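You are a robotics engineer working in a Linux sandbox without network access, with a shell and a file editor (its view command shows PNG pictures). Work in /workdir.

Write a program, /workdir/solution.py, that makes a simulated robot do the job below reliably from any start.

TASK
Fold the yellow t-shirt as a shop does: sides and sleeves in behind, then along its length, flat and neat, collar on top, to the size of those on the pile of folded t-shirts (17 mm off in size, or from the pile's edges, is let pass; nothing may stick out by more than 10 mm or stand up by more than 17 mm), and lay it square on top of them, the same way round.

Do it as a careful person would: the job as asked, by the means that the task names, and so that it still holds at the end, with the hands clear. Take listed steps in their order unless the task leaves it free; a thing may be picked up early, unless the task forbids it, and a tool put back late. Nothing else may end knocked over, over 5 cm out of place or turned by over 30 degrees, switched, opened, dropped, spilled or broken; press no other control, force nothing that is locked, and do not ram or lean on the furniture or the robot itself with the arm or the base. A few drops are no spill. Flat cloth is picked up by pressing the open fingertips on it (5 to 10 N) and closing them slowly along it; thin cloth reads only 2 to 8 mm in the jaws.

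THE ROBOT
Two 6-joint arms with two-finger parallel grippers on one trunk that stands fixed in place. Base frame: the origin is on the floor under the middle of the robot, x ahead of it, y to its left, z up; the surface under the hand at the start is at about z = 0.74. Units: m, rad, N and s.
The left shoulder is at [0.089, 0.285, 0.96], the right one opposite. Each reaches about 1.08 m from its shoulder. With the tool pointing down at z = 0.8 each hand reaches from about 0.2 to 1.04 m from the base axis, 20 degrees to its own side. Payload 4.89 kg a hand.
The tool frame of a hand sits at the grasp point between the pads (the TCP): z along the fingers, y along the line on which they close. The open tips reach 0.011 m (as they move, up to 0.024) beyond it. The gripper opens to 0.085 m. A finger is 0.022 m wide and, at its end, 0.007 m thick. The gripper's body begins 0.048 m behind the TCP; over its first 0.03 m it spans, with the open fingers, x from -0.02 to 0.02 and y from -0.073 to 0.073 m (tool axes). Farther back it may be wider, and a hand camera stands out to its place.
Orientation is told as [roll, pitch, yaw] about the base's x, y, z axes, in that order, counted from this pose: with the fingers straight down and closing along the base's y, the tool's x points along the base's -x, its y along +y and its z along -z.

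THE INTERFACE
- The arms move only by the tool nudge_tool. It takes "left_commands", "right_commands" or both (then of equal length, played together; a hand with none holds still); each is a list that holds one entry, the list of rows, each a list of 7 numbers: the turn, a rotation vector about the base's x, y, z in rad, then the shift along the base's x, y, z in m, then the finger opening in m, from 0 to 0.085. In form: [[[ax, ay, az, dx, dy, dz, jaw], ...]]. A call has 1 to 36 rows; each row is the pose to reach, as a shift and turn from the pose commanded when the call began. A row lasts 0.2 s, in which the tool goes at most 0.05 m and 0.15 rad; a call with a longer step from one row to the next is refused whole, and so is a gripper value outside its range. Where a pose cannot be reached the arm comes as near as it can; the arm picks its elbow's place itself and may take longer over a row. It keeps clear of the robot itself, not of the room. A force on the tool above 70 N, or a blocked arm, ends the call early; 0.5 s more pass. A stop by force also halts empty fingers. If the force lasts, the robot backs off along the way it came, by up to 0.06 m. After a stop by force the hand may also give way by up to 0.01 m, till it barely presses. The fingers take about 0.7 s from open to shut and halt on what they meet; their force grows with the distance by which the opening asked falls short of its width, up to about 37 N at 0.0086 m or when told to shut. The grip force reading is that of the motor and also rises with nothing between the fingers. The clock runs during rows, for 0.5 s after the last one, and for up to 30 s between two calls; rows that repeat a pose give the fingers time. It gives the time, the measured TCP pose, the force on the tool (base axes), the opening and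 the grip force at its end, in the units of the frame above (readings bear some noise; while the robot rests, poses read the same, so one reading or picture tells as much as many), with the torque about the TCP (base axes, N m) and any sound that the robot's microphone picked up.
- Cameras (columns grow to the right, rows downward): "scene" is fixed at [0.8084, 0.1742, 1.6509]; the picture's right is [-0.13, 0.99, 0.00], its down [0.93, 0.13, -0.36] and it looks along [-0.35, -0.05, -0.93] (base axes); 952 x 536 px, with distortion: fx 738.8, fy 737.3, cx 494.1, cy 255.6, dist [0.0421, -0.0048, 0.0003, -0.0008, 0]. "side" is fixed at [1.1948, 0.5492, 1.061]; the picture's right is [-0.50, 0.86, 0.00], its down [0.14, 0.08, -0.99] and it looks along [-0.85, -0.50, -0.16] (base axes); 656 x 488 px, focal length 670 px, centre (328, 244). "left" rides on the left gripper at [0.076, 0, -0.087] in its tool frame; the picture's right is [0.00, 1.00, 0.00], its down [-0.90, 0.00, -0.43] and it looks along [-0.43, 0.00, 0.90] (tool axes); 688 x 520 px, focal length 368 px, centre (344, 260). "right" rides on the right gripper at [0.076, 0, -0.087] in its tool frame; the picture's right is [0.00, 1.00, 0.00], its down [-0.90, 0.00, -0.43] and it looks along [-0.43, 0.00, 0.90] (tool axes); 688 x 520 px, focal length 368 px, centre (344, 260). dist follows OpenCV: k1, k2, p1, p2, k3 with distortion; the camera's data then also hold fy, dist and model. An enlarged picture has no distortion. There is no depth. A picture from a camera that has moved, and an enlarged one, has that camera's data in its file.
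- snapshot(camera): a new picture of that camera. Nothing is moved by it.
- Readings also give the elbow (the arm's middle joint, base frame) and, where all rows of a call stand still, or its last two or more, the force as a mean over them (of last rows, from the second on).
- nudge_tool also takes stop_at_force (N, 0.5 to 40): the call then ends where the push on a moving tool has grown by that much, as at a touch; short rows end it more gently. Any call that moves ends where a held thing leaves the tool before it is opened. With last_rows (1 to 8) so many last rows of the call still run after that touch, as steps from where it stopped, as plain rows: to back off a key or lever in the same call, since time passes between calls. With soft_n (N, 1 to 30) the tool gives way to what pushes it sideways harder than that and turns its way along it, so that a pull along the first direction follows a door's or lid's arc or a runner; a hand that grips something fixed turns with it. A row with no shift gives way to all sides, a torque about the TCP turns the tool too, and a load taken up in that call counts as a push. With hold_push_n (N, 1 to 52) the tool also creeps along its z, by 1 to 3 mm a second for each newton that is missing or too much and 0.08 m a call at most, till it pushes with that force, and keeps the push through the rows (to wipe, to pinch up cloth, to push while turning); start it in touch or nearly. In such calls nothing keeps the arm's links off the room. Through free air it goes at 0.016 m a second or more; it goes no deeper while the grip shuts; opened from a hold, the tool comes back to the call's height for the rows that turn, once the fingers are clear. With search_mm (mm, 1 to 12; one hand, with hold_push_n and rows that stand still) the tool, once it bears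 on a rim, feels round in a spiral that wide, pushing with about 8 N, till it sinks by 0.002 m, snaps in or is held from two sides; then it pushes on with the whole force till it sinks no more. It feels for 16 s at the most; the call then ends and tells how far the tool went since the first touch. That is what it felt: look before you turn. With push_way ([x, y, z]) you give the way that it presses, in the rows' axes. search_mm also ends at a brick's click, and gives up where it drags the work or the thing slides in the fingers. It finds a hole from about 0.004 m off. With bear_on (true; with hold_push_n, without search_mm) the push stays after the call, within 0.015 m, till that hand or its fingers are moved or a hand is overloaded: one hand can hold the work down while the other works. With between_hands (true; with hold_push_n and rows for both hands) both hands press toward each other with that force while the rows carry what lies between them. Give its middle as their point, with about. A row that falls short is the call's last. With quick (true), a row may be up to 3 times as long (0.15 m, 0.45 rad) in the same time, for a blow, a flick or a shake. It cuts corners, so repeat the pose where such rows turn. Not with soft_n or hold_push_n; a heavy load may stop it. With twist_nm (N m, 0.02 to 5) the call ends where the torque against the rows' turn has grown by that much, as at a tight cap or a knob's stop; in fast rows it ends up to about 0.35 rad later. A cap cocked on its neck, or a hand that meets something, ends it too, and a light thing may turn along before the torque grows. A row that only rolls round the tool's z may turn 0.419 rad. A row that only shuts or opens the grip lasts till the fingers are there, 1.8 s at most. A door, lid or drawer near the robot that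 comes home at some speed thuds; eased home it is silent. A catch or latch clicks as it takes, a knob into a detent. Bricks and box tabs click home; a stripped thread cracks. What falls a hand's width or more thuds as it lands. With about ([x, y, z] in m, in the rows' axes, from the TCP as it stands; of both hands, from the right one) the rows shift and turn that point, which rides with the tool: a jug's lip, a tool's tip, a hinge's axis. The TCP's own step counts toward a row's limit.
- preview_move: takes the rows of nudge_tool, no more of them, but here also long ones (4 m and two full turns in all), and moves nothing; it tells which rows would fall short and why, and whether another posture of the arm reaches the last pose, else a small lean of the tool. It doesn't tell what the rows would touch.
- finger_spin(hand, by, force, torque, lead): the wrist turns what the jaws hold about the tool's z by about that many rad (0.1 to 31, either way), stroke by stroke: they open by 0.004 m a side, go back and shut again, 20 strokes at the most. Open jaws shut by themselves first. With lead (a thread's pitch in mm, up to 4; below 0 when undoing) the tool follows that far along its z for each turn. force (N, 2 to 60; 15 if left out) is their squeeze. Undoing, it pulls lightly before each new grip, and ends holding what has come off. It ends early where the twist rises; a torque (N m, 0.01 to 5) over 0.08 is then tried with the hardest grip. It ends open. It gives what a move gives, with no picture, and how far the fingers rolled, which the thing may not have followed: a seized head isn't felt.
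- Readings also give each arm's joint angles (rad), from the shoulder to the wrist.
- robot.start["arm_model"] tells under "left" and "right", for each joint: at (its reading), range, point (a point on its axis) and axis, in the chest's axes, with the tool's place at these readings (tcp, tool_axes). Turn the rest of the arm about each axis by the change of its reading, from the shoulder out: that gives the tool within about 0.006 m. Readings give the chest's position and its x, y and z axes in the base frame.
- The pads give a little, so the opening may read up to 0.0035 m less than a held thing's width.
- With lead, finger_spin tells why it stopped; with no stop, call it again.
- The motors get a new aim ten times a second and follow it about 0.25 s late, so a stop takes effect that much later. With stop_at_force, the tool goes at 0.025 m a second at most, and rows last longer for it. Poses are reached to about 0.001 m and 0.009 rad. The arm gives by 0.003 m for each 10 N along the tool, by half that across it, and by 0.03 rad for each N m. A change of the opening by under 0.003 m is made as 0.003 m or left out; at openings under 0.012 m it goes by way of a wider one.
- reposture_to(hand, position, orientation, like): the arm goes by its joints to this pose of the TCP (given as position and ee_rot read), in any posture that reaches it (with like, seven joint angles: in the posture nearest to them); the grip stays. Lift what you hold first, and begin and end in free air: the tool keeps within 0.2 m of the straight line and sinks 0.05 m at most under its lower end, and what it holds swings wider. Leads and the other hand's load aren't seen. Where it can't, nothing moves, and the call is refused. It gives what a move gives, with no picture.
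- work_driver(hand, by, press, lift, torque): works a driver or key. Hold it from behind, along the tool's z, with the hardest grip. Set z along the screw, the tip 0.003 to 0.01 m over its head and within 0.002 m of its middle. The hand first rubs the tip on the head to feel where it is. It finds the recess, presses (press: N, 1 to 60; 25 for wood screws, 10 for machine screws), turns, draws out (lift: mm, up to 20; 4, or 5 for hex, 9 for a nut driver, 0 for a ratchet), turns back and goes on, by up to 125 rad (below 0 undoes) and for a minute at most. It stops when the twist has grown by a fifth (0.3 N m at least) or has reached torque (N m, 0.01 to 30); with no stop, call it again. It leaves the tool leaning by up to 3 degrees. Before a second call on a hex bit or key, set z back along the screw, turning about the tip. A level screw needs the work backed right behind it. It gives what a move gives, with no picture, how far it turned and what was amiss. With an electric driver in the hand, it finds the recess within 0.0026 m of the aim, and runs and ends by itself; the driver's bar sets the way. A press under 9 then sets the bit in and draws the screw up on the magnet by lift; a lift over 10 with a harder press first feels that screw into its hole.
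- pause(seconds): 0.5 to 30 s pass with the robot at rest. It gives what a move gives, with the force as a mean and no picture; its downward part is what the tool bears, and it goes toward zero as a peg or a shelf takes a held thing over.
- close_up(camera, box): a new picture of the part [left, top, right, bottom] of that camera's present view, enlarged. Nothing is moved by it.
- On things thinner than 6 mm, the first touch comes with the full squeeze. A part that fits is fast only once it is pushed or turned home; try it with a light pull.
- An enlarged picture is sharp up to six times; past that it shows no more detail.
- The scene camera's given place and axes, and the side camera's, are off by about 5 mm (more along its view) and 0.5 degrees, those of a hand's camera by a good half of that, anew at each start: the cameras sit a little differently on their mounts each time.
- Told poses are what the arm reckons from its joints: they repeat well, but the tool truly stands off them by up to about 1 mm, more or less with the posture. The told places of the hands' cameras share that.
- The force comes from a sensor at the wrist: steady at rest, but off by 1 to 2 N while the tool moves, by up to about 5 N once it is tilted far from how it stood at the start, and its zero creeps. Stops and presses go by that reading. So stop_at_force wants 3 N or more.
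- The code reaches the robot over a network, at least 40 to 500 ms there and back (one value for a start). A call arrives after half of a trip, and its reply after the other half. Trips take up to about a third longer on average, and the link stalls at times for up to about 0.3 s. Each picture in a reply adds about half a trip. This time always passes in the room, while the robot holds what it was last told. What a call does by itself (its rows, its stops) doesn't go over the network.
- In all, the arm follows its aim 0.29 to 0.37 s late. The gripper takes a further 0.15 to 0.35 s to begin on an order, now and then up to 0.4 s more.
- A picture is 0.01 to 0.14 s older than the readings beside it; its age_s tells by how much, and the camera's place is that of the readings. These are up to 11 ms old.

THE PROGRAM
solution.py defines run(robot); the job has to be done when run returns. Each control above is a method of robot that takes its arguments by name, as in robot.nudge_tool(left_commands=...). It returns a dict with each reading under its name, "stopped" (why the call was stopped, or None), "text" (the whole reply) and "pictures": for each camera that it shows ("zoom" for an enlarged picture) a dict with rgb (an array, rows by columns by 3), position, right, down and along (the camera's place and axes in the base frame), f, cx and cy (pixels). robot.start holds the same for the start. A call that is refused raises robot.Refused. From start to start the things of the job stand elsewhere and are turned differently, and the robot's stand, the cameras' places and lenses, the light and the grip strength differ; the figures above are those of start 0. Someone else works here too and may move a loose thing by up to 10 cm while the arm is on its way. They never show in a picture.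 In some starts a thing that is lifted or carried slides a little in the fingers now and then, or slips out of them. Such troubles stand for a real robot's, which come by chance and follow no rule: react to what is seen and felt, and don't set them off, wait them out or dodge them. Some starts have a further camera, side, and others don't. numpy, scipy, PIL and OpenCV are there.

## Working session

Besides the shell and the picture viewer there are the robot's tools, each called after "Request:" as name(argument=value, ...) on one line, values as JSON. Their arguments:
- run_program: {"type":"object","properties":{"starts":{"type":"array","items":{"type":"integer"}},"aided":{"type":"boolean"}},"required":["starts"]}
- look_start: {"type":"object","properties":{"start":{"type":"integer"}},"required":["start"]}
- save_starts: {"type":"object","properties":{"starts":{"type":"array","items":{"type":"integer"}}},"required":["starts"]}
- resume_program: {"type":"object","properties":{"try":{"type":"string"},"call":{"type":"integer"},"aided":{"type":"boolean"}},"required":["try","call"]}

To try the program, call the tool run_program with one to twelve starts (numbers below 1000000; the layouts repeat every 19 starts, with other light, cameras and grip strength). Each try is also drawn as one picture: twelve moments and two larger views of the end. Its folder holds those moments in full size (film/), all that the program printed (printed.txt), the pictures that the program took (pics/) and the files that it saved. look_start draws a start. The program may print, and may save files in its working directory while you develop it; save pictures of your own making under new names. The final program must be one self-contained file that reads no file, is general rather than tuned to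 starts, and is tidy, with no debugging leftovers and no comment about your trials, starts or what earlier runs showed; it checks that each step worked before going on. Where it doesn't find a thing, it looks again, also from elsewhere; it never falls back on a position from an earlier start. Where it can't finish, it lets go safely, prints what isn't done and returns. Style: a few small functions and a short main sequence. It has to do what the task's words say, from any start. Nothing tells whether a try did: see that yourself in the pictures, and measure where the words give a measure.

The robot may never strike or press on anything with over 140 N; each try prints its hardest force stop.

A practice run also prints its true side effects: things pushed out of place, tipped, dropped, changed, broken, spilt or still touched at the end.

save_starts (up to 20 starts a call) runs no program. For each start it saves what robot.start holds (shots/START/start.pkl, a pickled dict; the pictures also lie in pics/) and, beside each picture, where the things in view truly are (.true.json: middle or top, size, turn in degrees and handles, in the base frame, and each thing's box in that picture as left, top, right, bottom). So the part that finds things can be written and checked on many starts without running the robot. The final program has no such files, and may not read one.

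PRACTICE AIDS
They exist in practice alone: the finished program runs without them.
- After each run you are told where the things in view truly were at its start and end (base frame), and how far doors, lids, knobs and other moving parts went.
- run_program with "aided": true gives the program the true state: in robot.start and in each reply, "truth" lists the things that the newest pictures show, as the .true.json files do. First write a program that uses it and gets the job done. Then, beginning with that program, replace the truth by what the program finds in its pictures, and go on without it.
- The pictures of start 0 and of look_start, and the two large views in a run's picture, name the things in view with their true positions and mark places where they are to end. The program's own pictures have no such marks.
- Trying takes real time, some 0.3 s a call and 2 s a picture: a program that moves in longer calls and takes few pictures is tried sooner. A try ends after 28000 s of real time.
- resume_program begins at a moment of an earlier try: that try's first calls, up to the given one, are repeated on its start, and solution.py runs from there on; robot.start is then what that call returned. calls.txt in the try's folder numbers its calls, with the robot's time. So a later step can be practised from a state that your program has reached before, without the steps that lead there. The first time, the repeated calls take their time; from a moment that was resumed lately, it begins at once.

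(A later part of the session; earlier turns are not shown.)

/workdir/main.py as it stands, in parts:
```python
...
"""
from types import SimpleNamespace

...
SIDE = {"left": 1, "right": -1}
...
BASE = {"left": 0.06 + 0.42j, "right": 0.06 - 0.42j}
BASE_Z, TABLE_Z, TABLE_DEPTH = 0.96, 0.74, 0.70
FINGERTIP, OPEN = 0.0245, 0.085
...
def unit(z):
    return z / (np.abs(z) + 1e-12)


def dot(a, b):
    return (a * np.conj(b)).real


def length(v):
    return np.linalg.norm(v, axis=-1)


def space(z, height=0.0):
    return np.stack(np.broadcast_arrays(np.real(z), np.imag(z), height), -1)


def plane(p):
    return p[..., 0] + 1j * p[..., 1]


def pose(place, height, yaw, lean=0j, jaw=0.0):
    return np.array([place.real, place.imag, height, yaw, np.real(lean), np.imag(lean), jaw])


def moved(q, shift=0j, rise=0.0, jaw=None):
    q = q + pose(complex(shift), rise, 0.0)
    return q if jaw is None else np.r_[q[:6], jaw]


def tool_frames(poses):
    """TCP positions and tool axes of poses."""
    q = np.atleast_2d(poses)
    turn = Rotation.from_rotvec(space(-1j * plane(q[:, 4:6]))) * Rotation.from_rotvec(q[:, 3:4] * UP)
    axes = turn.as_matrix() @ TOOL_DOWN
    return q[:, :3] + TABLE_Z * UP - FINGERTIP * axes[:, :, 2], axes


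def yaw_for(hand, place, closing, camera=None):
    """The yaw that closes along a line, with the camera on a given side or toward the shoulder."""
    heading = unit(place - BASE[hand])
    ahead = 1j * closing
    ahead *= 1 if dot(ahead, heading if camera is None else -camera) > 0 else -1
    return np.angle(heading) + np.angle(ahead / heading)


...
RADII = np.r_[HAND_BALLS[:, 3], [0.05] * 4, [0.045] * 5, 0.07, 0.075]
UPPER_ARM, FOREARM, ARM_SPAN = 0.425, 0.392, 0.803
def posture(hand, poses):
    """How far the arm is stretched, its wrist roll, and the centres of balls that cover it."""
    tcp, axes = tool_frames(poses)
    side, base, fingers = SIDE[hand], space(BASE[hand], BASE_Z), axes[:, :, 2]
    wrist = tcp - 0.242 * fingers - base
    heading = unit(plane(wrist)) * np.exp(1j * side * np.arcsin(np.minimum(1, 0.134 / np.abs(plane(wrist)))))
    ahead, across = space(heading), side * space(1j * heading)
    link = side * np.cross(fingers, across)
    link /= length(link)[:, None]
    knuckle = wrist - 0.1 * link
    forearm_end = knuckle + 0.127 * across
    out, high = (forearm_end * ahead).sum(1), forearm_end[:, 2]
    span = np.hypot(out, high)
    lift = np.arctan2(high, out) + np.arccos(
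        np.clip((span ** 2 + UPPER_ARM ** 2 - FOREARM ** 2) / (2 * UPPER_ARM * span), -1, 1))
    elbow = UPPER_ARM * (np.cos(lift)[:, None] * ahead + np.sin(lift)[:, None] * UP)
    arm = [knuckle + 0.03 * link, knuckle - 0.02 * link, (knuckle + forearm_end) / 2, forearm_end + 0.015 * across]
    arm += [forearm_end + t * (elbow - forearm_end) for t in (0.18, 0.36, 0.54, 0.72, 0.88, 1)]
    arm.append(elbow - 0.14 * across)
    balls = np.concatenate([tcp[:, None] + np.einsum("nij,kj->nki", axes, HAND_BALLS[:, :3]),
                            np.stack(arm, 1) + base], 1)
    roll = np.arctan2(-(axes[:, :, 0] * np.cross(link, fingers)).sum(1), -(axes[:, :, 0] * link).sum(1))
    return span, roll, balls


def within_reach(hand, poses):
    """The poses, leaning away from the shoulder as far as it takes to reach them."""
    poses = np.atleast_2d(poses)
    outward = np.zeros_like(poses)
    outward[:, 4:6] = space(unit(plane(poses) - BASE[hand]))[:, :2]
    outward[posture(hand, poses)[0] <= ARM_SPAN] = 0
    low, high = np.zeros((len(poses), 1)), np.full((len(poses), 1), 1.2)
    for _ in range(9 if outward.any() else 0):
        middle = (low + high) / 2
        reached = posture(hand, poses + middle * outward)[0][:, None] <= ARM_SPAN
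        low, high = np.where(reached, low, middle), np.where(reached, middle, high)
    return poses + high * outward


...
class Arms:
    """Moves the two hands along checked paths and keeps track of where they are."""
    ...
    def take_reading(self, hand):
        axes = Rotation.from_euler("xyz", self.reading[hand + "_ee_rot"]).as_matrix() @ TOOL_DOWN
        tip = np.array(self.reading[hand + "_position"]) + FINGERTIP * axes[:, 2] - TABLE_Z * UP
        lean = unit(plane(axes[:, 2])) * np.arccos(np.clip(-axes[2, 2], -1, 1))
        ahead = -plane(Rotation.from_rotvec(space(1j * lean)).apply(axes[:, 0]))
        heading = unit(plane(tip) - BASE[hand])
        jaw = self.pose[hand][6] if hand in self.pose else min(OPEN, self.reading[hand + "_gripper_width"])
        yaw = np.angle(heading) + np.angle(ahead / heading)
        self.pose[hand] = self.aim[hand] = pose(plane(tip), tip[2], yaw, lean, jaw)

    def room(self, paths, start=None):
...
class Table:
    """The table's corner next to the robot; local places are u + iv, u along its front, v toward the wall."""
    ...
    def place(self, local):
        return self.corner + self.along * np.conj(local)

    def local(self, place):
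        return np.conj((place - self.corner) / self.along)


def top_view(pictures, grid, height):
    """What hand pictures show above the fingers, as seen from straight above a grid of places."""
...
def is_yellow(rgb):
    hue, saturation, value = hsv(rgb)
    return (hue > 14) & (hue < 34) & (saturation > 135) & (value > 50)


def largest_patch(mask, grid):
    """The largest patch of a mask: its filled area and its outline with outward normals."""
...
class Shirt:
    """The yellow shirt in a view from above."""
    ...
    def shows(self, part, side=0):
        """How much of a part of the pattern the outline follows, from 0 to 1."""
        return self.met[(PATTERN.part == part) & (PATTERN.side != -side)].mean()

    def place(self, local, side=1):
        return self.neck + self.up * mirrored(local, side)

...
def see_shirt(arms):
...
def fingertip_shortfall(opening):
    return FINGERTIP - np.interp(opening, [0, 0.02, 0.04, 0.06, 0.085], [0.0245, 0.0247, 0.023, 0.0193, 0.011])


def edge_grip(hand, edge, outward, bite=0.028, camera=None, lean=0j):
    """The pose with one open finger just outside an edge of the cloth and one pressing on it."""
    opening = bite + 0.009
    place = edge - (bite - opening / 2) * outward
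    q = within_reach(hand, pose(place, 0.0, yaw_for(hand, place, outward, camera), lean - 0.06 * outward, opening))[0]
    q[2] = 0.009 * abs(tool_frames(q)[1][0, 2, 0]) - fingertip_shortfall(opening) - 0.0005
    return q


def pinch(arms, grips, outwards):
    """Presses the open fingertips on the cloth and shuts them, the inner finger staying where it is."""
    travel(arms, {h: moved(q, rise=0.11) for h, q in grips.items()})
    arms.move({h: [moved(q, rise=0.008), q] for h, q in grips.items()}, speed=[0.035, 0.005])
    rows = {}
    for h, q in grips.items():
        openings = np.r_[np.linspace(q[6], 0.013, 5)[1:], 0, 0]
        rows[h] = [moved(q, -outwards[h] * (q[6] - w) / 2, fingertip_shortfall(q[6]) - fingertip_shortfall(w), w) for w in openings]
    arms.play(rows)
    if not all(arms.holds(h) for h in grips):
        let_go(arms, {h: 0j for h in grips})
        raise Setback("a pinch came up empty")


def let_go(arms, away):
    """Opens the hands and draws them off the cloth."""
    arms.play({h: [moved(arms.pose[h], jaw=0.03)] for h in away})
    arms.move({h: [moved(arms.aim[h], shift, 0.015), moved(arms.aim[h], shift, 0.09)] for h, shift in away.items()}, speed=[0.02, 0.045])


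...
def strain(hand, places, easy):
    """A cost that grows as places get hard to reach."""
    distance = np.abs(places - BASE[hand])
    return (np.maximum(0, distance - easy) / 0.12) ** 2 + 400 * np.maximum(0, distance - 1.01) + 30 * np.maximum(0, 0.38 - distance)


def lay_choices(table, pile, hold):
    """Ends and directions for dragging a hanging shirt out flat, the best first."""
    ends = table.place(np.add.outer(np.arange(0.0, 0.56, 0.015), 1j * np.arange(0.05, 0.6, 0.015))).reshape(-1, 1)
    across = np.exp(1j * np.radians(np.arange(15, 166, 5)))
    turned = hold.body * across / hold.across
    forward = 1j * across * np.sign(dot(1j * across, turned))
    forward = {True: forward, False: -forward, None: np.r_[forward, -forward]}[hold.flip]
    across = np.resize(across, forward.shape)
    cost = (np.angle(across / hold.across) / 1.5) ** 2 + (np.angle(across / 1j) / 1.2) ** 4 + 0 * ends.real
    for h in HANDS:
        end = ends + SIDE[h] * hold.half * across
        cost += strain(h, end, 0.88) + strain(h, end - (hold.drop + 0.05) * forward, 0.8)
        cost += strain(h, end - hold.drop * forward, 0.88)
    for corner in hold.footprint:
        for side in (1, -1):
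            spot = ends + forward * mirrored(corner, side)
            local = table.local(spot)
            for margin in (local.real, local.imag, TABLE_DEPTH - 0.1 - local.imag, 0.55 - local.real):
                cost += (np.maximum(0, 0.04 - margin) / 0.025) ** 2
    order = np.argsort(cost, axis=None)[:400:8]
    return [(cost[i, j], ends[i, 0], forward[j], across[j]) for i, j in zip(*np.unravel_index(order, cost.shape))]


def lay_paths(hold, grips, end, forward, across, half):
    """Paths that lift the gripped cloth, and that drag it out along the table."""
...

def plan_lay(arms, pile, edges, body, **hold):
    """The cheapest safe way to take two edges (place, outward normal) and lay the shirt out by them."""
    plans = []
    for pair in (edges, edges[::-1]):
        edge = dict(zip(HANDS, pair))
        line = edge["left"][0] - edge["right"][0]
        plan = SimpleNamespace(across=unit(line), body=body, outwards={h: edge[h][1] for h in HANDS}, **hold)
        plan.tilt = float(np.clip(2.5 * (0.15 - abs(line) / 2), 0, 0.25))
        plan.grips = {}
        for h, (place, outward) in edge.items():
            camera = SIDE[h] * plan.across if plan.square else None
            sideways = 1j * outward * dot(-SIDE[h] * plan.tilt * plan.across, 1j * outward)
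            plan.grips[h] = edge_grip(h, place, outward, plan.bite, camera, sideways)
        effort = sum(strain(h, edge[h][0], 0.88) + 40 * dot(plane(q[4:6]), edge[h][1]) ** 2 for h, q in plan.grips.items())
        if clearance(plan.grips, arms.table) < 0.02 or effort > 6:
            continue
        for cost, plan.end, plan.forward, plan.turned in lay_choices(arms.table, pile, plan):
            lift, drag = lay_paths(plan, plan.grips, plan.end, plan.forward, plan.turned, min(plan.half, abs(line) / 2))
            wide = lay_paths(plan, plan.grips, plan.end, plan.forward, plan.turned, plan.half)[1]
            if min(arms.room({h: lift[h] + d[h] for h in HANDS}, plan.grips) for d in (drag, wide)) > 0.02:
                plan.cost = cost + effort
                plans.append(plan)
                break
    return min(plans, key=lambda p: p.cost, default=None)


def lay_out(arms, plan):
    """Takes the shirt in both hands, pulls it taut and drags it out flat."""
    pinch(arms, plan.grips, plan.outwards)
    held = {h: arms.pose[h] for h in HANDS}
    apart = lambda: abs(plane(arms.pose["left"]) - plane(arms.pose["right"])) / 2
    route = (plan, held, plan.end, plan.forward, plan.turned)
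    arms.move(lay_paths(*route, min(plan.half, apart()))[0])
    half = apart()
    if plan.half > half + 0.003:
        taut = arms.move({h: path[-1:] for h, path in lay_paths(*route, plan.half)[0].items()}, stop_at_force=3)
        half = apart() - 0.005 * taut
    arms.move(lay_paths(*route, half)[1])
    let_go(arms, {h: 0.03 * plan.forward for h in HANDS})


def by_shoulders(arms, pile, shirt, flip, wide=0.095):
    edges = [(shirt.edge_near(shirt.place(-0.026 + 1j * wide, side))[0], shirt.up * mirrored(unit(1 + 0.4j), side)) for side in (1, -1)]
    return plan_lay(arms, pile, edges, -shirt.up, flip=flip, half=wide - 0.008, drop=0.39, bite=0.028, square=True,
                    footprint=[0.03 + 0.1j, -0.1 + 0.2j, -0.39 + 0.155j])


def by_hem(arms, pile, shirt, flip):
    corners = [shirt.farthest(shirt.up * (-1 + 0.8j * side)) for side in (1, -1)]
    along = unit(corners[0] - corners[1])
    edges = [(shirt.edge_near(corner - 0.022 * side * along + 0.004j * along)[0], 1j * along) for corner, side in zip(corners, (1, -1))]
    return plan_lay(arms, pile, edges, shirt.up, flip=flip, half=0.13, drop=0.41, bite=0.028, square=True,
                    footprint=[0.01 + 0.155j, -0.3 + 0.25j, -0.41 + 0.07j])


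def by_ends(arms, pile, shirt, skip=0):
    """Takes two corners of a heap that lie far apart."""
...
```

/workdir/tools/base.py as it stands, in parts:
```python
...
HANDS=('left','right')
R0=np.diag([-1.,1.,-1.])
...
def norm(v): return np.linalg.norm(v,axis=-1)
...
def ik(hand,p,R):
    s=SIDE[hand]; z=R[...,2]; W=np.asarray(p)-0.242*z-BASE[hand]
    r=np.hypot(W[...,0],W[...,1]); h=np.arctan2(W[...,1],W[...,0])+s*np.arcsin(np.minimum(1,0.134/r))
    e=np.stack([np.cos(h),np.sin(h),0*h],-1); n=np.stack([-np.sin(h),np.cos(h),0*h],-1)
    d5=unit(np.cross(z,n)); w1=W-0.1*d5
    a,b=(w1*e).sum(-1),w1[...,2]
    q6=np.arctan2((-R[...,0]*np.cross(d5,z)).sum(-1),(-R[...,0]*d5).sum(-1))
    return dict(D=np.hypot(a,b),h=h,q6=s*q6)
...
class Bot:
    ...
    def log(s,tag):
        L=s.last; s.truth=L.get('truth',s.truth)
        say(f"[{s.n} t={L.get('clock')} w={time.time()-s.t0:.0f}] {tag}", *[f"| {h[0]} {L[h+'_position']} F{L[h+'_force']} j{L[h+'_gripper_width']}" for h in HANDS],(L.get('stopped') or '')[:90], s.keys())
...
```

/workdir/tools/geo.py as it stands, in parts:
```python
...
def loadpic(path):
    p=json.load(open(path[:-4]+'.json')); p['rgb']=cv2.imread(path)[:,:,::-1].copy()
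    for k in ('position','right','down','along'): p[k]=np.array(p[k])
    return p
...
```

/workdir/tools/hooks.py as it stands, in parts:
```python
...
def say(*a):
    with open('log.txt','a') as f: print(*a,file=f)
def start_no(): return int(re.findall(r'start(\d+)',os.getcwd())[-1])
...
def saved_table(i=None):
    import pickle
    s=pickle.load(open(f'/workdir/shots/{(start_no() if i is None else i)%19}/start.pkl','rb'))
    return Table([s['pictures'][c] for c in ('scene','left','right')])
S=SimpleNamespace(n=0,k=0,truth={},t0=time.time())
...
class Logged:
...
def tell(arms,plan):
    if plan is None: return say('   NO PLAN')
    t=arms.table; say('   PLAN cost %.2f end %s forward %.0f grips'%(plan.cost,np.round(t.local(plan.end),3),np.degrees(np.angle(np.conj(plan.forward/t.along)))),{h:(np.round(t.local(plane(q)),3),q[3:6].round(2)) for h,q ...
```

View /workdir/viz/a.jpg

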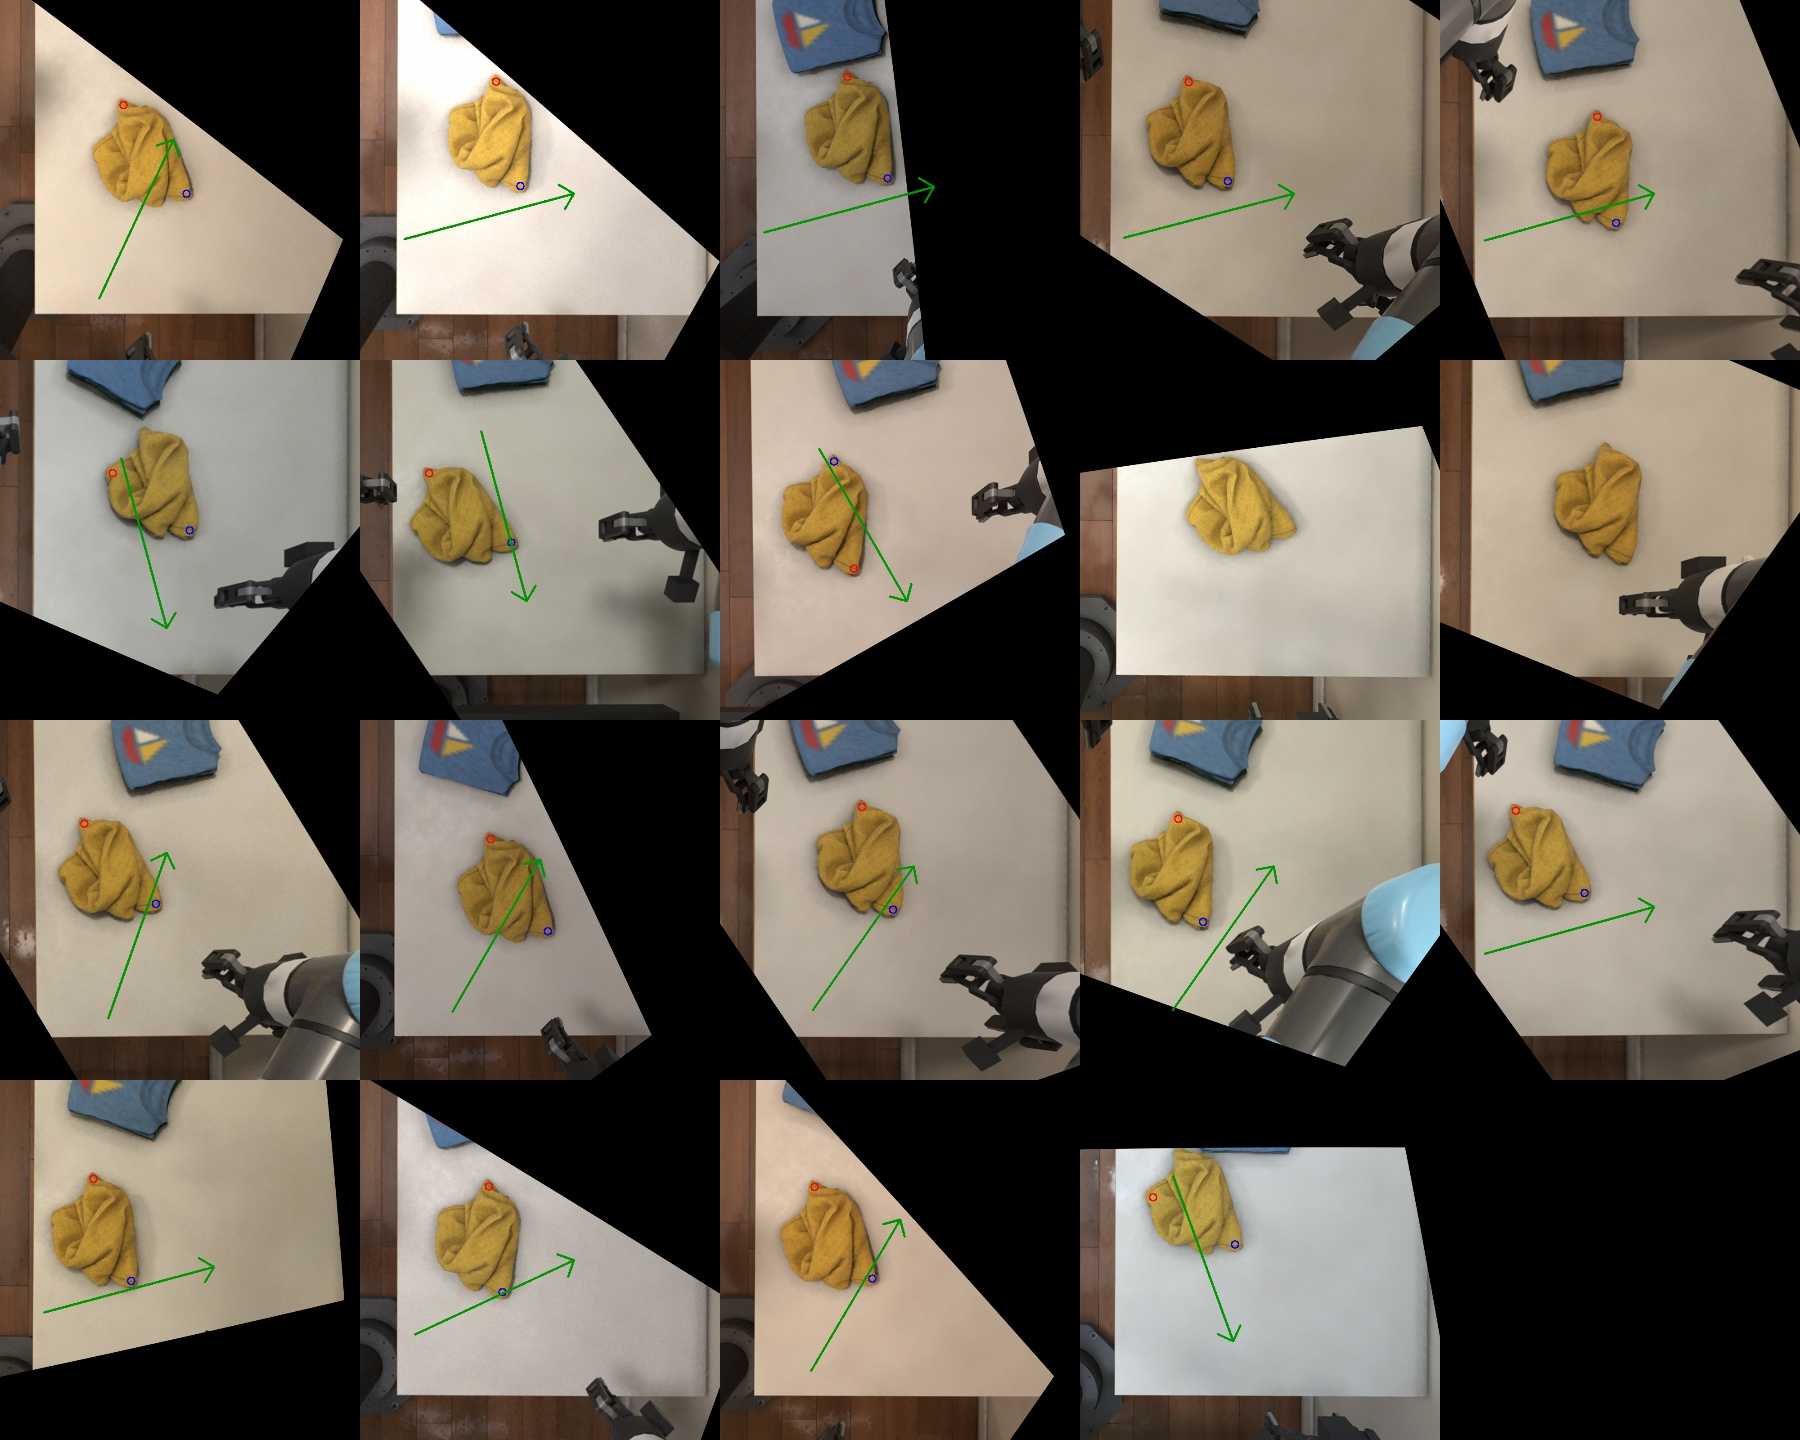

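```bash
cd /workdir; cat > tools/mock2.py <<'E'
import sys,os,pickle,glob,json; sys.path[:0]=['/workdir/tools','/workdir']
import numpy as np, geo
from base import ik,Rot,R0,norm,HANDS
class Mock:
    class Refused(Exception): pass
    def __init__(s,i,pics):
        s.start=pickle.load(open(f'/workdir/shots/{i%19}/start.pkl','rb')); s.st=dict(s.start); s.pics=pics; s.k=0
        s.start['truth']=[t for f in glob.glob(f'/workdir/shots/{i%19}/pics/*.true.json') for t in json.load(open(f))['things']]
        s.p={h:np.array(s.start[h+'_position']) for h in HANDS}; s.R={h:R0 for h in HANDS}; s.st['stopped']=None
    def nudge_tool(s,**kw):
        for h in HANDS:
            if h+'_commands' not in kw: continue
            rows=np.array(kw[h+'_commands'][0]); n=len(rows); assert 0<n<=36
            P=s.p[h]+rows[:,3:6]; R=Rot.from_rotvec(rows[:,:3]).as_matrix()@s.R[h]
            dp=norm(np.diff(np.vstack([s.p[h],P]),axis=0)); RR=np.concatenate([s.R[h][None],R])
            dr=Rot.from_matrix(RR[1:]@RR[:-1].transpose(0,2,1)).magnitude(); q=3 if kw.get('quick') else 1
            assert dp.max()<=0.05*q and dr.max()<=0.15*q,(dp.max(),dr.max())
            k=ik(h,P,R)
            if k['D'].max()>0.812 or abs(k['q6']).max()>3.0: print('   REACH',h,k['D'].max(),abs(k['q6']).max())
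            s.p[h],s.R[h]=P[-1],R[-1]
            s.st[h+'_position']=P[-1].round(4).tolist(); s.st[h+'_ee_rot']=Rot.from_matrix(R[-1]@R0.T).as_euler('xyz').tolist(); s.st[h+'_gripper_width']=max(rows[-1,6],0.004)
        s.st['clock']=round(s.st['clock']+0.2*n+0.7,1)
        return dict(s.st)
    def snapshot(s,camera):
        p=geo.loadpic(s.pics[s.k%len(s.pics)]); s.k+=1
        return dict(s.st,pictures={camera:p})
    def pause(s,seconds): return dict(s.st)
if __name__=='__main__':
    st=int(sys.argv[1]); d=f'/tmp/runs/999_start{st}'; os.makedirs(d,exist_ok=True)
    pics=[os.path.abspath(f) for a in sys.argv[2:] for f in sorted(glob.glob('/workdir/runs/'+a))]
    os.chdir(d); open('log.txt','w')
    import solution
    m=Mock(st,pics); solution.run(m); print('clock',m.st['clock']); os.system('grep -v "^\[" log.txt | grep -v "   K " | cut -c1-250')
E
cat > solution.py <<'E'
import sys; sys.path.insert(0,'/workdir/tools')
from hooks import *
def run(robot):
    robot=Logged(robot); st=start_no()
    arms=Arms(robot,Table([robot.start['pictures'][c] for c in ('scene','left','right')]))
    last=None
    for k in range(6):
        try:
            shirt=see_shirt(arms)
            top=min(shirt.shows('neck',1),shirt.shows('neck',-1))>0.6 and min(shirt.shows('shoulder',1),shirt.shows('shoulder',-1))>0.4
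            if k==5 or S.__dict__.get('lays',0)>=4: break
            if last=='hem' and top and not shirt.face_up: break
            if last=='shoulders' or (last=='hem' and shirt.face_up) or (last and not top and shirt.shows('hem')>0.35): last,plan='hem',by_hem(arms,None,shirt,True)
            elif top: last,plan='shoulders',by_shoulders(arms,None,shirt,True if st in(0,3,6) else not shirt.face_up,0.12 if st==3 else 0.095)
            else: last,plan='ends',by_ends(arms,None,shirt,1 if st in (0,3) and k==0 else 0)
            say('DO',last); tell(arms,plan)
            if plan is None: break
            lay_out(arms,plan); S.lays=S.__dict__.get('lays',0)+1
        except Setback as e:
            say('SETBACK',e); last=None
            if any(arms.pose[h][6]==0 for h in HANDS): let_go(arms,{h:0j for h in HANDS})
E
python3 tools/mock2.py 3 '008_start3/pics/03[35]_right.png' '008_start3/pics/04[79]_right.png'
```

```text
begin Sat Dec 26 03:17:38 2026
   SHIRT area 0.110 up False score 204 {'neck': (0.92, 0.99), 'shoulder': (0.94, 0.62), 'sleeve': (0.19, 0.0), 'cuff': (0.0, 0.0), 'armpit': (0.0, 0.0), 'side': (0.92, 0.0), 'hem': (0.68, 0.47)}
DO shoulders
   PLAN cost 3.97 end (0.12+0.125j) forward -140 grips {'left': (np.complex128(0.446+0.156j), array([-0.33,  0.07, -0.09])), 'right': (np.complex128(0.462+0.37j), array([2.05, 0.09, 0.15]))}
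   SHIRT area 0.126 up False score 244 {'neck': (0.94, 0.91), 'shoulder': (0.95, 0.88), 'sleeve': (0.35, 0.48), 'cuff': (0.15, 0.27), 'armpit': (0.5, 0.75), 'side': (0.47, 0.51), 'hem': (0.39, 0.01)}
DO hem
   NO PLAN
clock 29.0/workdir/tools/mock2.py:33: SyntaxWarning: invalid escape sequence '\['
  m=Mock(st,pics); solution.run(m); print('clock',m.st['clock']); os.system('grep -v "^\[" log.txt | grep -v "   K " | cut -c1-250')
```

```bash
cd /workdir; sed -i 's/os.system(.grep -v "^\\\[" log.txt/os.system(r'"'"'grep -v "^\\[" log.txt/' tools/mock2.py; cat > /tmp/t.py <<'E'
import sys; sys.path.insert(0,'/workdir/tools')
from hooks import *
import pickle,geo
os.chdir('/tmp')
s=pickle.load(open(f'/workdir/shots/3/start.pkl','rb')); t=saved_table(3); arms=Arms(SimpleNamespace(start=s),t)
grid=t.place(np.add.outer(np.arange(0.9,-0.1,-0.001),1j*np.arange(-0.08,0.72,0.001)))
view=top_view([geo.loadpic(f'/workdir/runs/008_start3/pics/{n}_right.png') for n in ('047','049')],grid,.002)
sh=Shirt(view,grid,largest_patch(is_yellow(view),grid))
def clearance(rows, table):
    room, balls = [], {}
    for h in HANDS:
        span, roll, balls[h] = posture(h, rows[h])
        room += [10 * (ARM_SPAN + 0.006 - span.max()), 0.3 * (3.0 - np.abs(roll).max()),
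                 (TABLE_DEPTH - table.local(plane(balls[h])).imag - RADII).min(),
                 (balls[h][:, 5:, 2] - RADII[5:]).min() - TABLE_Z + 0.01]
    apart = length(balls["left"][:, :, None] - balls["right"][:, None]) - RADII[:, None] - RADII
    print(np.round(room,3),apart.min().round(3),np.unravel_index(apart.argmin(),apart.shape))
    return min(*room, apart.min())
main.clearance=clearance
by_hem(arms,None,sh,True)
E
python3 /tmp/t.py | head -20
```

```text
[2.391 0.895 0.436 0.092 3.279 0.168 0.17  0.092] 0.074 (np.int64(0), np.int64(10), np.int64(10))
[ 0.062  0.599  0.344  0.085  0.064 -0.033  0.086  0.106] 0.074 (np.int64(0), np.int64(10), np.int64(10))
[ 0.062  0.598  0.359  0.083  0.06  -0.035  0.074  0.106] 0.074 (np.int64(0), np.int64(10), np.int64(10))
[ 0.066  0.525  0.359  0.076  0.06  -0.025  0.101  0.105] 0.074 (np.int64(0), np.int64(10), np.int64(10))
[ 0.144  0.525  0.378  0.074  0.061 -0.023  0.086  0.104] 0.074 (np.int64(0), np.int64(10), np.int64(10))
[ 0.067  0.562  0.357  0.078  0.064 -0.031  0.099  0.106] 0.074 (np.int64(0), np.int64(10), np.int64(10))
[ 0.066  0.565  0.372  0.075  0.061 -0.029  0.084  0.106] 0.074 (np.int64(0), np.int64(10), np.int64(10))
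[ 0.48   0.503  0.408  0.074  0.06  -0.027  0.132  0.104] 0.074 (np.int64(0), np.int64(10), np.int64(10))
[ 0.631  0.505  0.429  0.074  0.061 -0.028  0.117  0.103] 0.074 (np.int64(0), np.int64(10), np.int64(10))
[ 0.064  0.561  0.335  0.083  0.064 -0.023  0.08   0.105] 0.074 (np.int64(0), np.int64(10), np.int64(10))
[ 0.067  0.564  0.35   0.081  0.061 -0.022  0.067  0.105] 0.074 (np.int64(0), np.int64(10), np.int64(10))
[ 0.177  0.533  0.387  0.074  0.062 -0.035  0.125  0.105] 0.074 (np.int64(0), np.int64(10), np.int64(10))
[ 0.316  0.533  0.408  0.074  0.062 -0.034  0.11   0.104] 0.074 (np.int64(0), np.int64(10), np.int64(10))
[ 0.062  0.606  0.336  0.089  0.062 -0.033  0.082  0.105] 0.074 (np.int64(0), np.int64(10), np.int64(10))
[ 0.062  0.604  0.351  0.087  0.06  -0.034  0.07   0.105] 0.074 (np.int64(0), np.int64(10), np.int64(10))
[ 0.062  0.591  0.331  0.086  0.062 -0.041  0.074  0.106] 0.074 (np.int64(0), np.int64(10), np.int64(10))
[ 0.066  0.589  0.346  0.084  0.061 -0.042  0.062  0.106] 0.074 (np.int64(0), np.int64(10), np.int64(10))
[ 0.271  0.51   0.393  0.074  0.062 -0.027  0.125  0.098] 0.074 (np.int64(0), np.int64(10), np.int64(10))
[ 0.422  0.511  0.414  0.074  0.061 -0.028  0.109  0.097] 0.074 (np.int64(0), np.int64(10), np.int64(10))
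[ 0.065  0.518  0.346  0.077  0.062 -0.024  0.089  0.105] 0.074 (np.int64(0), np.int64(10), np.int64(10))Exception ignored on flushing sys.stdout:
BrokenPipeError: [Errno 32] Broken pipe
```

```bash
cd /workdir; python3 - <<'E'
s=open('main.py').read()
s=s.replace('''def yaw_for(hand, place, closing, camera=None):
    """The yaw that closes along a line, with the camera on a given side or toward the shoulder."""
    heading = unit(place - BASE[hand])
    ahead = 1j * closing
    ahead *= 1 if dot(ahead, heading if camera is None else -camera) > 0 else -1
    return np.angle(heading) + np.angle(ahead / heading)
''','''def heading_to(hand, offset):
    """The direction of an arm's plane when its wrist is at an offset from its base."""
    return unit(offset) * np.exp(1j * SIDE[hand] * np.arcsin(np.minimum(1, 0.134 / np.abs(offset))))


def yaw_of(hand, place, ahead):
    """The yaw that turns the side opposite the camera to a direction, within the wrist's range."""
    heading = heading_to(hand, place - BASE[hand])
    return np.angle(heading) + np.angle(ahead / heading)
''')
s=s.replace('''    heading = unit(plane(wrist)) * np.exp(1j * side * np.arcsin(np.minimum(1, 0.134 / np.abs(plane(wrist)))))
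''','''    heading = heading_to(hand, plane(wrist))
''')
s=s.replace('''        heading = unit(plane(tip) - BASE[hand])
        jaw = self.pose[hand][6] if hand in self.pose else min(OPEN, self.reading[hand + "_gripper_width"])
        yaw = np.angle(heading) + np.angle(ahead / heading)
        self.pose[hand] = self.aim[hand] = pose(plane(tip), tip[2], yaw, lean, jaw)
''','''        jaw = self.pose[hand][6] if hand in self.pose else min(OPEN, self.reading[hand + "_gripper_width"])
        self.pose[hand] = self.aim[hand] = pose(plane(tip), tip[2], yaw_of(hand, plane(tip), ahead), lean, jaw)
''')
s=s.replace('''def edge_grip(hand, edge, outward, bite=0.028, camera=None, lean=0j):
    """The pose with one open finger just outside an edge of the cloth and one pressing on it."""
    opening = bite + 0.009
    place = edge - (bite - opening / 2) * outward
    q = within_reach(hand, pose(place, 0.0, yaw_for(hand, place, outward, camera), lean - 0.06 * outward, opening))[0]
    q[2] = 0.009 * abs(tool_frames(q)[1][0, 2, 0]) - fingertip_shortfall(opening) - 0.0005
    return q
''','''def edge_grips(hand, edge, outward, bite=0.028, lean=0j):
    """The two poses with one open finger just outside an edge of the cloth and one pressing on it."""
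    opening = bite + 0.009
    place = edge - (bite - opening / 2) * outward
    grips = []
    for ahead in (1j * outward, -1j * outward):
        q = pose(place, 0.0, yaw_of(hand, place, ahead), lean, opening)
        sideways = ahead * np.sign(dot(ahead, place - BASE[hand]))
        q = within_reach(hand, q + pose(0j, 0, 0, -0.06 * outward), sideways)[0]
        q[2] = 0.009 * abs(tool_frames(q)[1][0, 2, 0]) - fingertip_shortfall(opening) - 0.0005
        grips.append(q)
    return sorted(grips, key=lambda q: abs(posture(hand, q)[1][0]))
''')
s=s.replace('''def within_reach(hand, poses):
    """The poses, leaning away from the shoulder as far as it takes to reach them."""''','''def within_reach(hand, poses, way=None):
    """The poses, leaning away from the shoulder (or a given way) as far as it takes to reach them."""''')
s=s.replace('''space(unit(plane(poses) - BASE[hand]))[:, :2]''','''space(unit(plane(poses) - BASE[hand]) if way is None else way)[..., :2]''')
a=s.index('def plan_lay'); b=s.index('def lay_out')
s=s[:a]+'''def plan_lay(arms, pile, edges, body, **hold):
    """The cheapest safe way to take two edges (place, outward normal) and lay the shirt out by them."""
    plans = []
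    for pair in (edges, edges[::-1]):
        edge = dict(zip(HANDS, pair))
        line = edge["left"][0] - edge["right"][0]
        plan = SimpleNamespace(across=unit(line), body=body, outwards={h: edge[h][1] for h in HANDS}, **hold)
        plan.tilt = float(np.clip(3 * (0.15 - abs(line) / 2), 0, 0.25))
        options = [edge_grips(h, place, outward, plan.bite, 1j * outward * dot(-SIDE[h] * plan.tilt * plan.across, 1j * outward))
                   for h, (place, outward) in edge.items()]
        options = [dict(zip(HANDS, grips)) for grips in product(*options) if max(length(q[4:6]) for q in grips) < 0.65]
        options = [grips for grips in options if clearance(grips, arms.table) > 0.02]
        for choice, plan.grips in product(lay_choices(arms.table, pile, plan), options):
            cost, plan.end, plan.forward, plan.turned = choice
            lift, drag = lay_paths(plan, plan.grips, plan.end, plan.forward, plan.turned, min(plan.half, abs(line) / 2))
            wide = lay_paths(plan, plan.grips, plan.end, plan.forward, plan.turned, plan.half)[1]
            if all(arms.room({h: lift[h] + path[h] for h in HANDS}, plan.grips) > 0.02 for path in (drag, wide)):
                plan.cost = cost + sum(strain(h, edge[h][0], 0.88) for h in HANDS)
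                plans.append(plan)
                break
    return min(plans, key=lambda p: p.cost, default=None)


'''+s[b:]
s=s.replace('from types import','from itertools import product\nfrom types import')
s=s.replace('order = np.argsort(cost, axis=None)[:400:8]','order = np.argsort(cost, axis=None)[np.arange(25) ** 2]')
open('main.py','w').write(s)
E
time python3 tools/mock2.py 3 '008_start3/pics/03[35]_right.png' '008_start3/pics/04[79]_right.png'
```

```text
begin Sat Dec 26 03:18:35 2026
   SHIRT area 0.110 up False score 204 {'neck': (0.92, 0.99), 'shoulder': (0.94, 0.62), 'sleeve': (0.19, 0.0), 'cuff': (0.0, 0.0), 'armpit': (0.0, 0.0), 'side': (0.92, 0.0), 'hem': (0.68, 0.47)}
DO shoulders
   NO PLAN
clock 4.0
real	0m0.912s
user	0m0.976s
sys	0m0.132s
```

```bash
cd /workdir; python3 - <<'E'
s=open('main.py').read()
s=s.replace("cost += strain(h, end - hold.drop * forward, 0.88)","cost += 2 * strain(h, end - hold.drop * forward, 0.82)")
s=s.replace("cost += strain(h, end, 0.88) + strain(h, end - (hold.drop + 0.05) * forward, 0.8)","cost += strain(h, end, 0.88) + 0.5 * strain(h, end - (hold.drop + 0.05) * forward, 0.8)")
open('main.py','w').write(s)
E
time python3 tools/mock2.py 3  '008_start3/pics/04[79]_right.png'; python3 tools/mock2.py 6  '008_start3/pics/04[79]_right.png' | head -12
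```

```text
begin Sat Dec 26 03:18:54 2026
   SHIRT area 0.126 up False score 244 {'neck': (0.94, 0.91), 'shoulder': (0.95, 0.88), 'sleeve': (0.35, 0.48), 'cuff': (0.15, 0.27), 'armpit': (0.5, 0.75), 'side': (0.47, 0.51), 'hem': (0.39, 0.01)}
DO shoulders
   NO PLAN
clock 4.0
begin Sat Dec 26 03:18:55 2026
   SHIRT area 0.126 up False score 242 {'neck': (0.94, 0.92), 'shoulder': (0.94, 0.89), 'sleeve': (0.3, 0.46), 'cuff': (0.18, 0.23), 'armpit': (0.5, 0.65), 'side': (0.48, 0.52), 'hem': (0.39, 0.01)}
DO shoulders
   NO PLAN
clock 4.8
real	0m0.958s
user	0m1.019s
sys	0m0.141s
```

```bash
cd /workdir; sed -i 's/^by_hem(arms,None,sh,True)/eg=main.edge_grips\ndef e2(*a):\n    r=eg(*a); print(a[0],np.round(r,3)); return r\nmain.edge_grips=e2\nby_shoulders(arms,None,sh,True)/' /tmp/t.py; python3 /tmp/t.py 2>&1| head -30
```

```text
left [[ 0.775  0.097 -0.    -0.485  0.106 -0.124  0.037]
 [ 0.775  0.097 -0.     2.657  0.106 -0.124  0.037]]
right [[ 0.896 -0.043  0.007 -1.246 -0.488  1.26   0.037]
 [ 0.896 -0.043  0.007  1.896 -0.488  1.26   0.037]]
left [[ 8.960e-01 -4.300e-02  1.000e-03 -1.246e+00  3.600e-02 -2.940e-01
   3.700e-02]
 [ 8.960e-01 -4.300e-02  1.000e-03  1.896e+00  3.600e-02 -2.940e-01
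   3.700e-02]]
right [[ 0.775  0.097 -0.    -0.485  0.106 -0.124  0.037]
 [ 0.775  0.097 -0.     2.657  0.106 -0.124  0.037]]
[0.062 0.618 0.237 0.074 0.39  0.599 0.352 0.087] -0.034 (np.int64(0), np.int64(13), np.int64(7))
[0.062 0.618 0.237 0.074 0.39  0.259 0.352 0.092] -0.034 (np.int64(0), np.int64(13), np.int64(7))
[0.062 0.24  0.216 0.084 0.39  0.599 0.352 0.087] -0.034 (np.int64(0), np.int64(13), np.int64(7))
[0.062 0.24  0.216 0.084 0.39  0.259 0.352 0.092] -0.034 (np.int64(0), np.int64(13), np.int64(7))
```

```bash
cd /workdir; python3 - <<'E'
s=open('main.py').read()
a=s.index('def edge_grips'); b=s.index('def pinch')
s=s[:a]+'''def edge_grips(hand, edge, outward, bite=0.028, tilt=0j):
    """Poses with one open finger just outside an edge of the cloth and one pressing on it.

    Far out the hand leans along its pads, for which it may have to turn a little against the edge.
    """
    opening = bite + 0.009
    for twist in (0, 0.25, -0.25, 0.5, -0.5):
        closing = outward * np.exp(1j * twist)
        place = edge - (bite - opening / 2) * closing
        pads = 1j * closing * np.sign(dot(1j * closing, place - BASE[hand]))
        q = within_reach(hand, pose(place, 0.0, np.angle(pads), pads * dot(tilt, pads) - 0.05 * closing, opening), pads)[0]
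        if length(q[4:6]) < 0.6:
            q[2] = 0.009 * abs(tool_frames(q)[1][0, 2, 0]) - fingertip_shortfall(opening) - 0.0005
            grips = [np.r_[q[:3], yaw_of(hand, place, ahead), q[4:]] for ahead in (pads, -pads)]
            return sorted(grips, key=lambda grip: abs(posture(hand, grip)[1][0]))
    return []


'''+s[b:]
s=s.replace('''        options = [edge_grips(h, place, outward, plan.bite, 1j * outward * dot(-SIDE[h] * plan.tilt * plan.across, 1j * outward))
                   for h, (place, outward) in edge.items()]
        options = [dict(zip(HANDS, grips)) for grips in product(*options) if max(length(q[4:6]) for q in grips) < 0.65]
''','''        options = [edge_grips(h, *edge[h], plan.bite, -SIDE[h] * plan.tilt * plan.across) for h in HANDS]
        options = [dict(zip(HANDS, grips)) for grips in product(*options)]
''')
s=s.replace('''        openings = np.r_[np.linspace(q[6], 0.013, 5)[1:], 0, 0]
        rows[h] = [moved(q, -outwards[h] * (q[6] - w) / 2,''','''        openings, closing = np.r_[np.linspace(q[6], 0.013, 5)[1:], 0, 0], 1j * np.exp(1j * q[3])
        inward = -closing * np.sign(dot(closing, outwards[h]))
        rows[h] = [moved(q, inward * (q[6] - w) / 2,''')
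open('main.py','w').write(s)
E
time python3 tools/mock2.py 3  '008_start3/pics/04[79]_right.png'; python3 tools/mock2.py 6  '008_start3/pics/04[79]_right.png' | head -12
```

```text
begin Sat Dec 26 03:19:25 2026
   SHIRT area 0.126 up False score 244 {'neck': (0.94, 0.91), 'shoulder': (0.95, 0.88), 'sleeve': (0.35, 0.48), 'cuff': (0.15, 0.27), 'armpit': (0.5, 0.75), 'side': (0.47, 0.51), 'hem': (0.39, 0.01)}
DO shoulders
   PLAN cost 2.31 end (0.12+0.125j) forward -140 grips {'left': (np.complex128(0.419+0.211j), array([-0.48,  0.06, -0.09])), 'right': (np.complex128(0.399+0.436j), array([-1.  ,  0.22, -0.43]))}
   SHIRT area 0.126 up False score 244 {'neck': (0.94, 0.91), 'shoulder': (0.95, 0.88), 'sleeve': (0.35, 0.48), 'cuff': (0.15, 0.27), 'armpit': (0.5, 0.75), 'side': (0.47, 0.51), 'hem': (0.39, 0.01)}
DO hem
   PLAN cost 0.30 end (0.435+0.395j) forward 26 grips {'left': (np.complex128(0.048+0.192j), array([-0.78,  0.12, -0.05])), 'right': (np.complex128(0.049+0.41j), array([-0.78, -0.05,  0.12]))}
   SHIRT area 0.126 up False score 244 {'neck': (0.94, 0.91), 'shoulder': (0.95, 0.88), 'sleeve': (0.35, 0.48), 'cuff': (0.15, 0.27), 'armpit': (0.5, 0.75), 'side': (0.47, 0.51), 'hem': (0.39, 0.01)}
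clock 52.4
begin Sat Dec 26 03:19:27 2026
   SHIRT area 0.126 up False score 242 {'neck': (0.94, 0.92), 'shoulder': (0.94, 0.89), 'sleeve': (0.3, 0.46), 'cuff': (0.18, 0.23), 'armpit': (0.5, 0.65), 'side': (0.48, 0.52), 'hem': (0.39, 0.01)}
DO shoulders
   PLAN cost 2.38 end (0.135+0.395j) forward 135 grips {'left': (np.complex128(0.545-0.047j), array([-0.49,  0.11, -0.11])), 'right': (np.complex128(0.665+0.091j), array([-1.5 , -0.07,  0.21]))}
   SHIRT area 0.126 up False score 242 {'neck': (0.94, 0.92), 'shoulder': (0.94, 0.89), 'sleeve': (0.3, 0.46), 'cuff': (0.18, 0.23), 'armpit': (0.5, 0.65), 'side': (0.48, 0.52), 'hem': (0.39, 0.01)}
DO hem
   PLAN cost 2.71 end (0.42+0.155j) forward -40 grips {'left': (np.complex128(0.253+0.196j), array([-0.77,  0.12, -0.05])), 'right': (np.complex128(0.409+0.349j), array([-0.77, -0.05,  0.12]))}
   SHIRT area 0.126 up False score 242 {'neck': (0.94, 0.92), 'shoulder': (0.94, 0.89), 'sleeve': (0.3, 0.46), 'cuff': (0.18, 0.23), 'armpit': (0.5, 0.65), 'side': (0.48, 0.52), 'hem': (0.39, 0.01)}
clock 54.0
real	0m2.186s
user	0m2.247s
sys	0m0.157s
```

Request:
run_program(starts=[0,1,3,4,6,5], aided=true)

```text
start 0: the program ran to its end; ended at 127 s after 49 calls; force stops 0; side effects: none; picture: runs/011_start0/film.png
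truly, at the start (base frame, m): yellow t-shirt middle [0.686, 0.063, 0.766], its own corners (two of the hem, then the upper outer ends) [[0.696, 0.046, 0.741], [0.706, 0.113, 0.741], [0.712, 0.154, 0.745], [0.691, -0.036, 0.741]], the middle of its top edge [0.759, 0.152, 0.741], 24% lying open; folded blue t-shirt middle [0.931, 0.26, 0.771], turned -137.0 degrees
truly, at the end (base frame, m): yellow t-shirt middle [0.944, -0.055, 0.769], its own corners (two of the hem, then the upper outer ends) [[0.807, -0.002, 0.742], [0.924, 0.056, 0.75], [0.929, 0.014, 0.741], [1.006, -0.133, 0.741]], the middle of its top edge [0.961, -0.123, 0.742], 23% lying open

start 1: the program ran to its end; ended at 119 s after 52 calls; force stops 0; side effects: none; picture: runs/011_start1/film.png
truly, at the start (base frame, m): yellow t-shirt middle [0.739, 0.079, 0.766], its own corners (two of the hem, then the upper outer ends) [[0.742, 0.06, 0.741], [0.776, 0.118, 0.741], [0.797, 0.155, 0.745], [0.707, -0.015, 0.741]], the middle of its top edge [0.839, 0.135, 0.741], 24% lying open; folded blue t-shirt middle [0.946, 0.327, 0.771], turned -128.0 degrees
truly, at the end (base frame, m): yellow t-shirt middle [0.734, -0.017, 0.746], its own corners (two of the hem, then the upper outer ends) [[0.882, -0.228, 0.775], [0.658, -0.069, 0.746], [0.743, 0.191, 0.766], [0.592, -0.179, 0.741]], the middle of its top edge [0.598, 0.073, 0.742], 62% lying open

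start 3: the program ran to its end; ended at 119 s after 52 calls; force stops 0; side effects: none; picture: runs/011_start3/film.png
truly, at the start (base frame, m): yellow t-shirt middle [0.713, 0.102, 0.766], its own corners (two of the hem, then the upper outer ends) [[0.718, 0.084, 0.741], [0.744, 0.146, 0.741], [0.759, 0.185, 0.745], [0.694, 0.005, 0.741]], the middle of its top edge [0.804, 0.171, 0.741], 24% lying open
truly, at the end (base frame, m): yellow t-shirt middle [0.684, -0.021, 0.745], its own corners (two of the hem, then the upper outer ends) [[0.539, -0.22, 0.743], [0.421, 0.0, 0.742], [0.682, 0.234, 0.749], [0.858, -0.072, 0.766]], the middle of its top edge [0.86, 0.056, 0.742], 88% lying open

start 4: the program ran to its end; ended at 130 s after 52 calls; force stops 0; side effects: none; picture: runs/011_start4/film.png
truly, at the start (base frame, m): yellow t-shirt middle [0.712, -0.006, 0.766], its own corners (two of the hem, then the upper outer ends) [[0.713, -0.025, 0.741], [0.751, 0.03, 0.741], [0.775, 0.065, 0.745], [0.673, -0.097, 0.741]], the middle of its top edge [0.816, 0.043, 0.741], 24% lying open
truly, at the end (base frame, m): yellow t-shirt middle [0.746, -0.029, 0.746], its own corners (two of the hem, then the upper outer ends) [[0.898, -0.24, 0.773], [0.663, -0.094, 0.752], [0.74, 0.238, 0.761], [0.606, -0.18, 0.742]], the middle of its top edge [0.619, 0.069, 0.742], 60% lying open

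start 6: the program ran to its end; ended at 158 s after 64 calls; force stops 0; side effects: none; picture: runs/011_start6/film.png
truly, at the start (base frame, m): yellow t-shirt middle [0.577, -0.101, 0.766], its own corners (two of the hem, then the upper outer ends) [[0.577, -0.12, 0.741], [0.62, -0.069, 0.741], [0.646, -0.036, 0.745], [0.531, -0.189, 0.741]], the middle of its top edge [0.685, -0.062, 0.741], 24% lying open
truly, at the end (base frame, m): yellow t-shirt middle [0.454, -0.193, 0.747], its own corners (two of the hem, then the upper outer ends) [[0.469, -0.465, 0.754], [0.569, -0.194, 0.757], [0.285, 0.006, 0.752], [0.669, -0.22, 0.746]], the middle of its top edge [0.48, -0.038, 0.743], 59% lying open

start 5: the program crashed; ended at 64 s after 24 calls; force stops 0; side effects: none; picture: runs/011_start5/film.png
truly, at the start (base frame, m): yellow t-shirt middle [0.642, -0.463, 0.766], its own corners (two of the hem, then the upper outer ends) [[0.634, -0.479, 0.741], [0.695, -0.452, 0.741], [0.733, -0.434, 0.745], [0.562, -0.521, 0.741]], the middle of its top edge [0.757, -0.474, 0.741], 24% lying open
truly, at the end (base frame, m): yellow t-shirt middle [0.492, -0.499, 0.75], its own corners (two of the hem, then the upper outer ends) [[0.487, -0.311, 0.742], [0.394, -0.292, 0.753], [0.57, -0.521, 0.751], [0.639, -0.558, 0.741]], the middle of its top edge [0.487, -0.706, 0.747], 54% lying open
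Traceback (most recent call last):
  File "solution.py", line 18, in run
    lay_out(arms,plan); S.lays=S.__dict__.get('lays',0)+1
    ~~~~~~~^^^^^^^^^^^
  File "/workdir/main.py", line 567, in lay_out
    arms.move(lay_paths(*route, half)[1])
    ~~~~~~~~~^^^^^^^^^^^^^^^^^^^^^^^^^^^^
  File "/workdir/main.py", line 189, in move
    touched = self.play({h: rows[h] for h in paths}, **options)
  File "/workdir/main.py", line 212, in play
    raise Setback(stopped or "a hand fell short of its aim")
main.Setback: a hand fell short of its aim

During handling of the above exception, another exception occurred:

Traceback (most recent call last):
  File "solution.py", line 21, in run
    if any(arms.pose[h][6]==0 for h in HANDS): let_go(arms,{h:0j for h in HANDS})
                                               ~~~~~~^^^^^^^^^^^^^^^^^^^^^^^^^^^^
  File "/workdir/main.py", line 476, in let_go
    arms.move({h: [moved(arms.aim[h], shift, 0.015), moved(arms.aim[h], shift, 0.09)] for h, shift in away.items()}, speed=[0.02, 0.045])
    ~~~~~~~~~^^^^^^^^^^^^^^^^^^^^^^^^^^^^^^^^^^^^^^^^^^^^^^^^^^^^^^^^^^^^^^^^^^^^^^^^^^^^^^^^^^^^^^^^^^^^^^^^^^^^^^^^^^^^^^^^^^^^^^^^^^^^
  File "/workdir/main.py", line 189, in move
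    touched = self.play({h: rows[h] for h in paths}, **options)
  File "/workdir/main.py", line 212, in play
    raise Setback(stopped or "a hand fell short of its aim")
main.Setback: stopped in row 3 (left hand): the arm was blocked (arm near the other arm); the commanded pose is now the measured one
```

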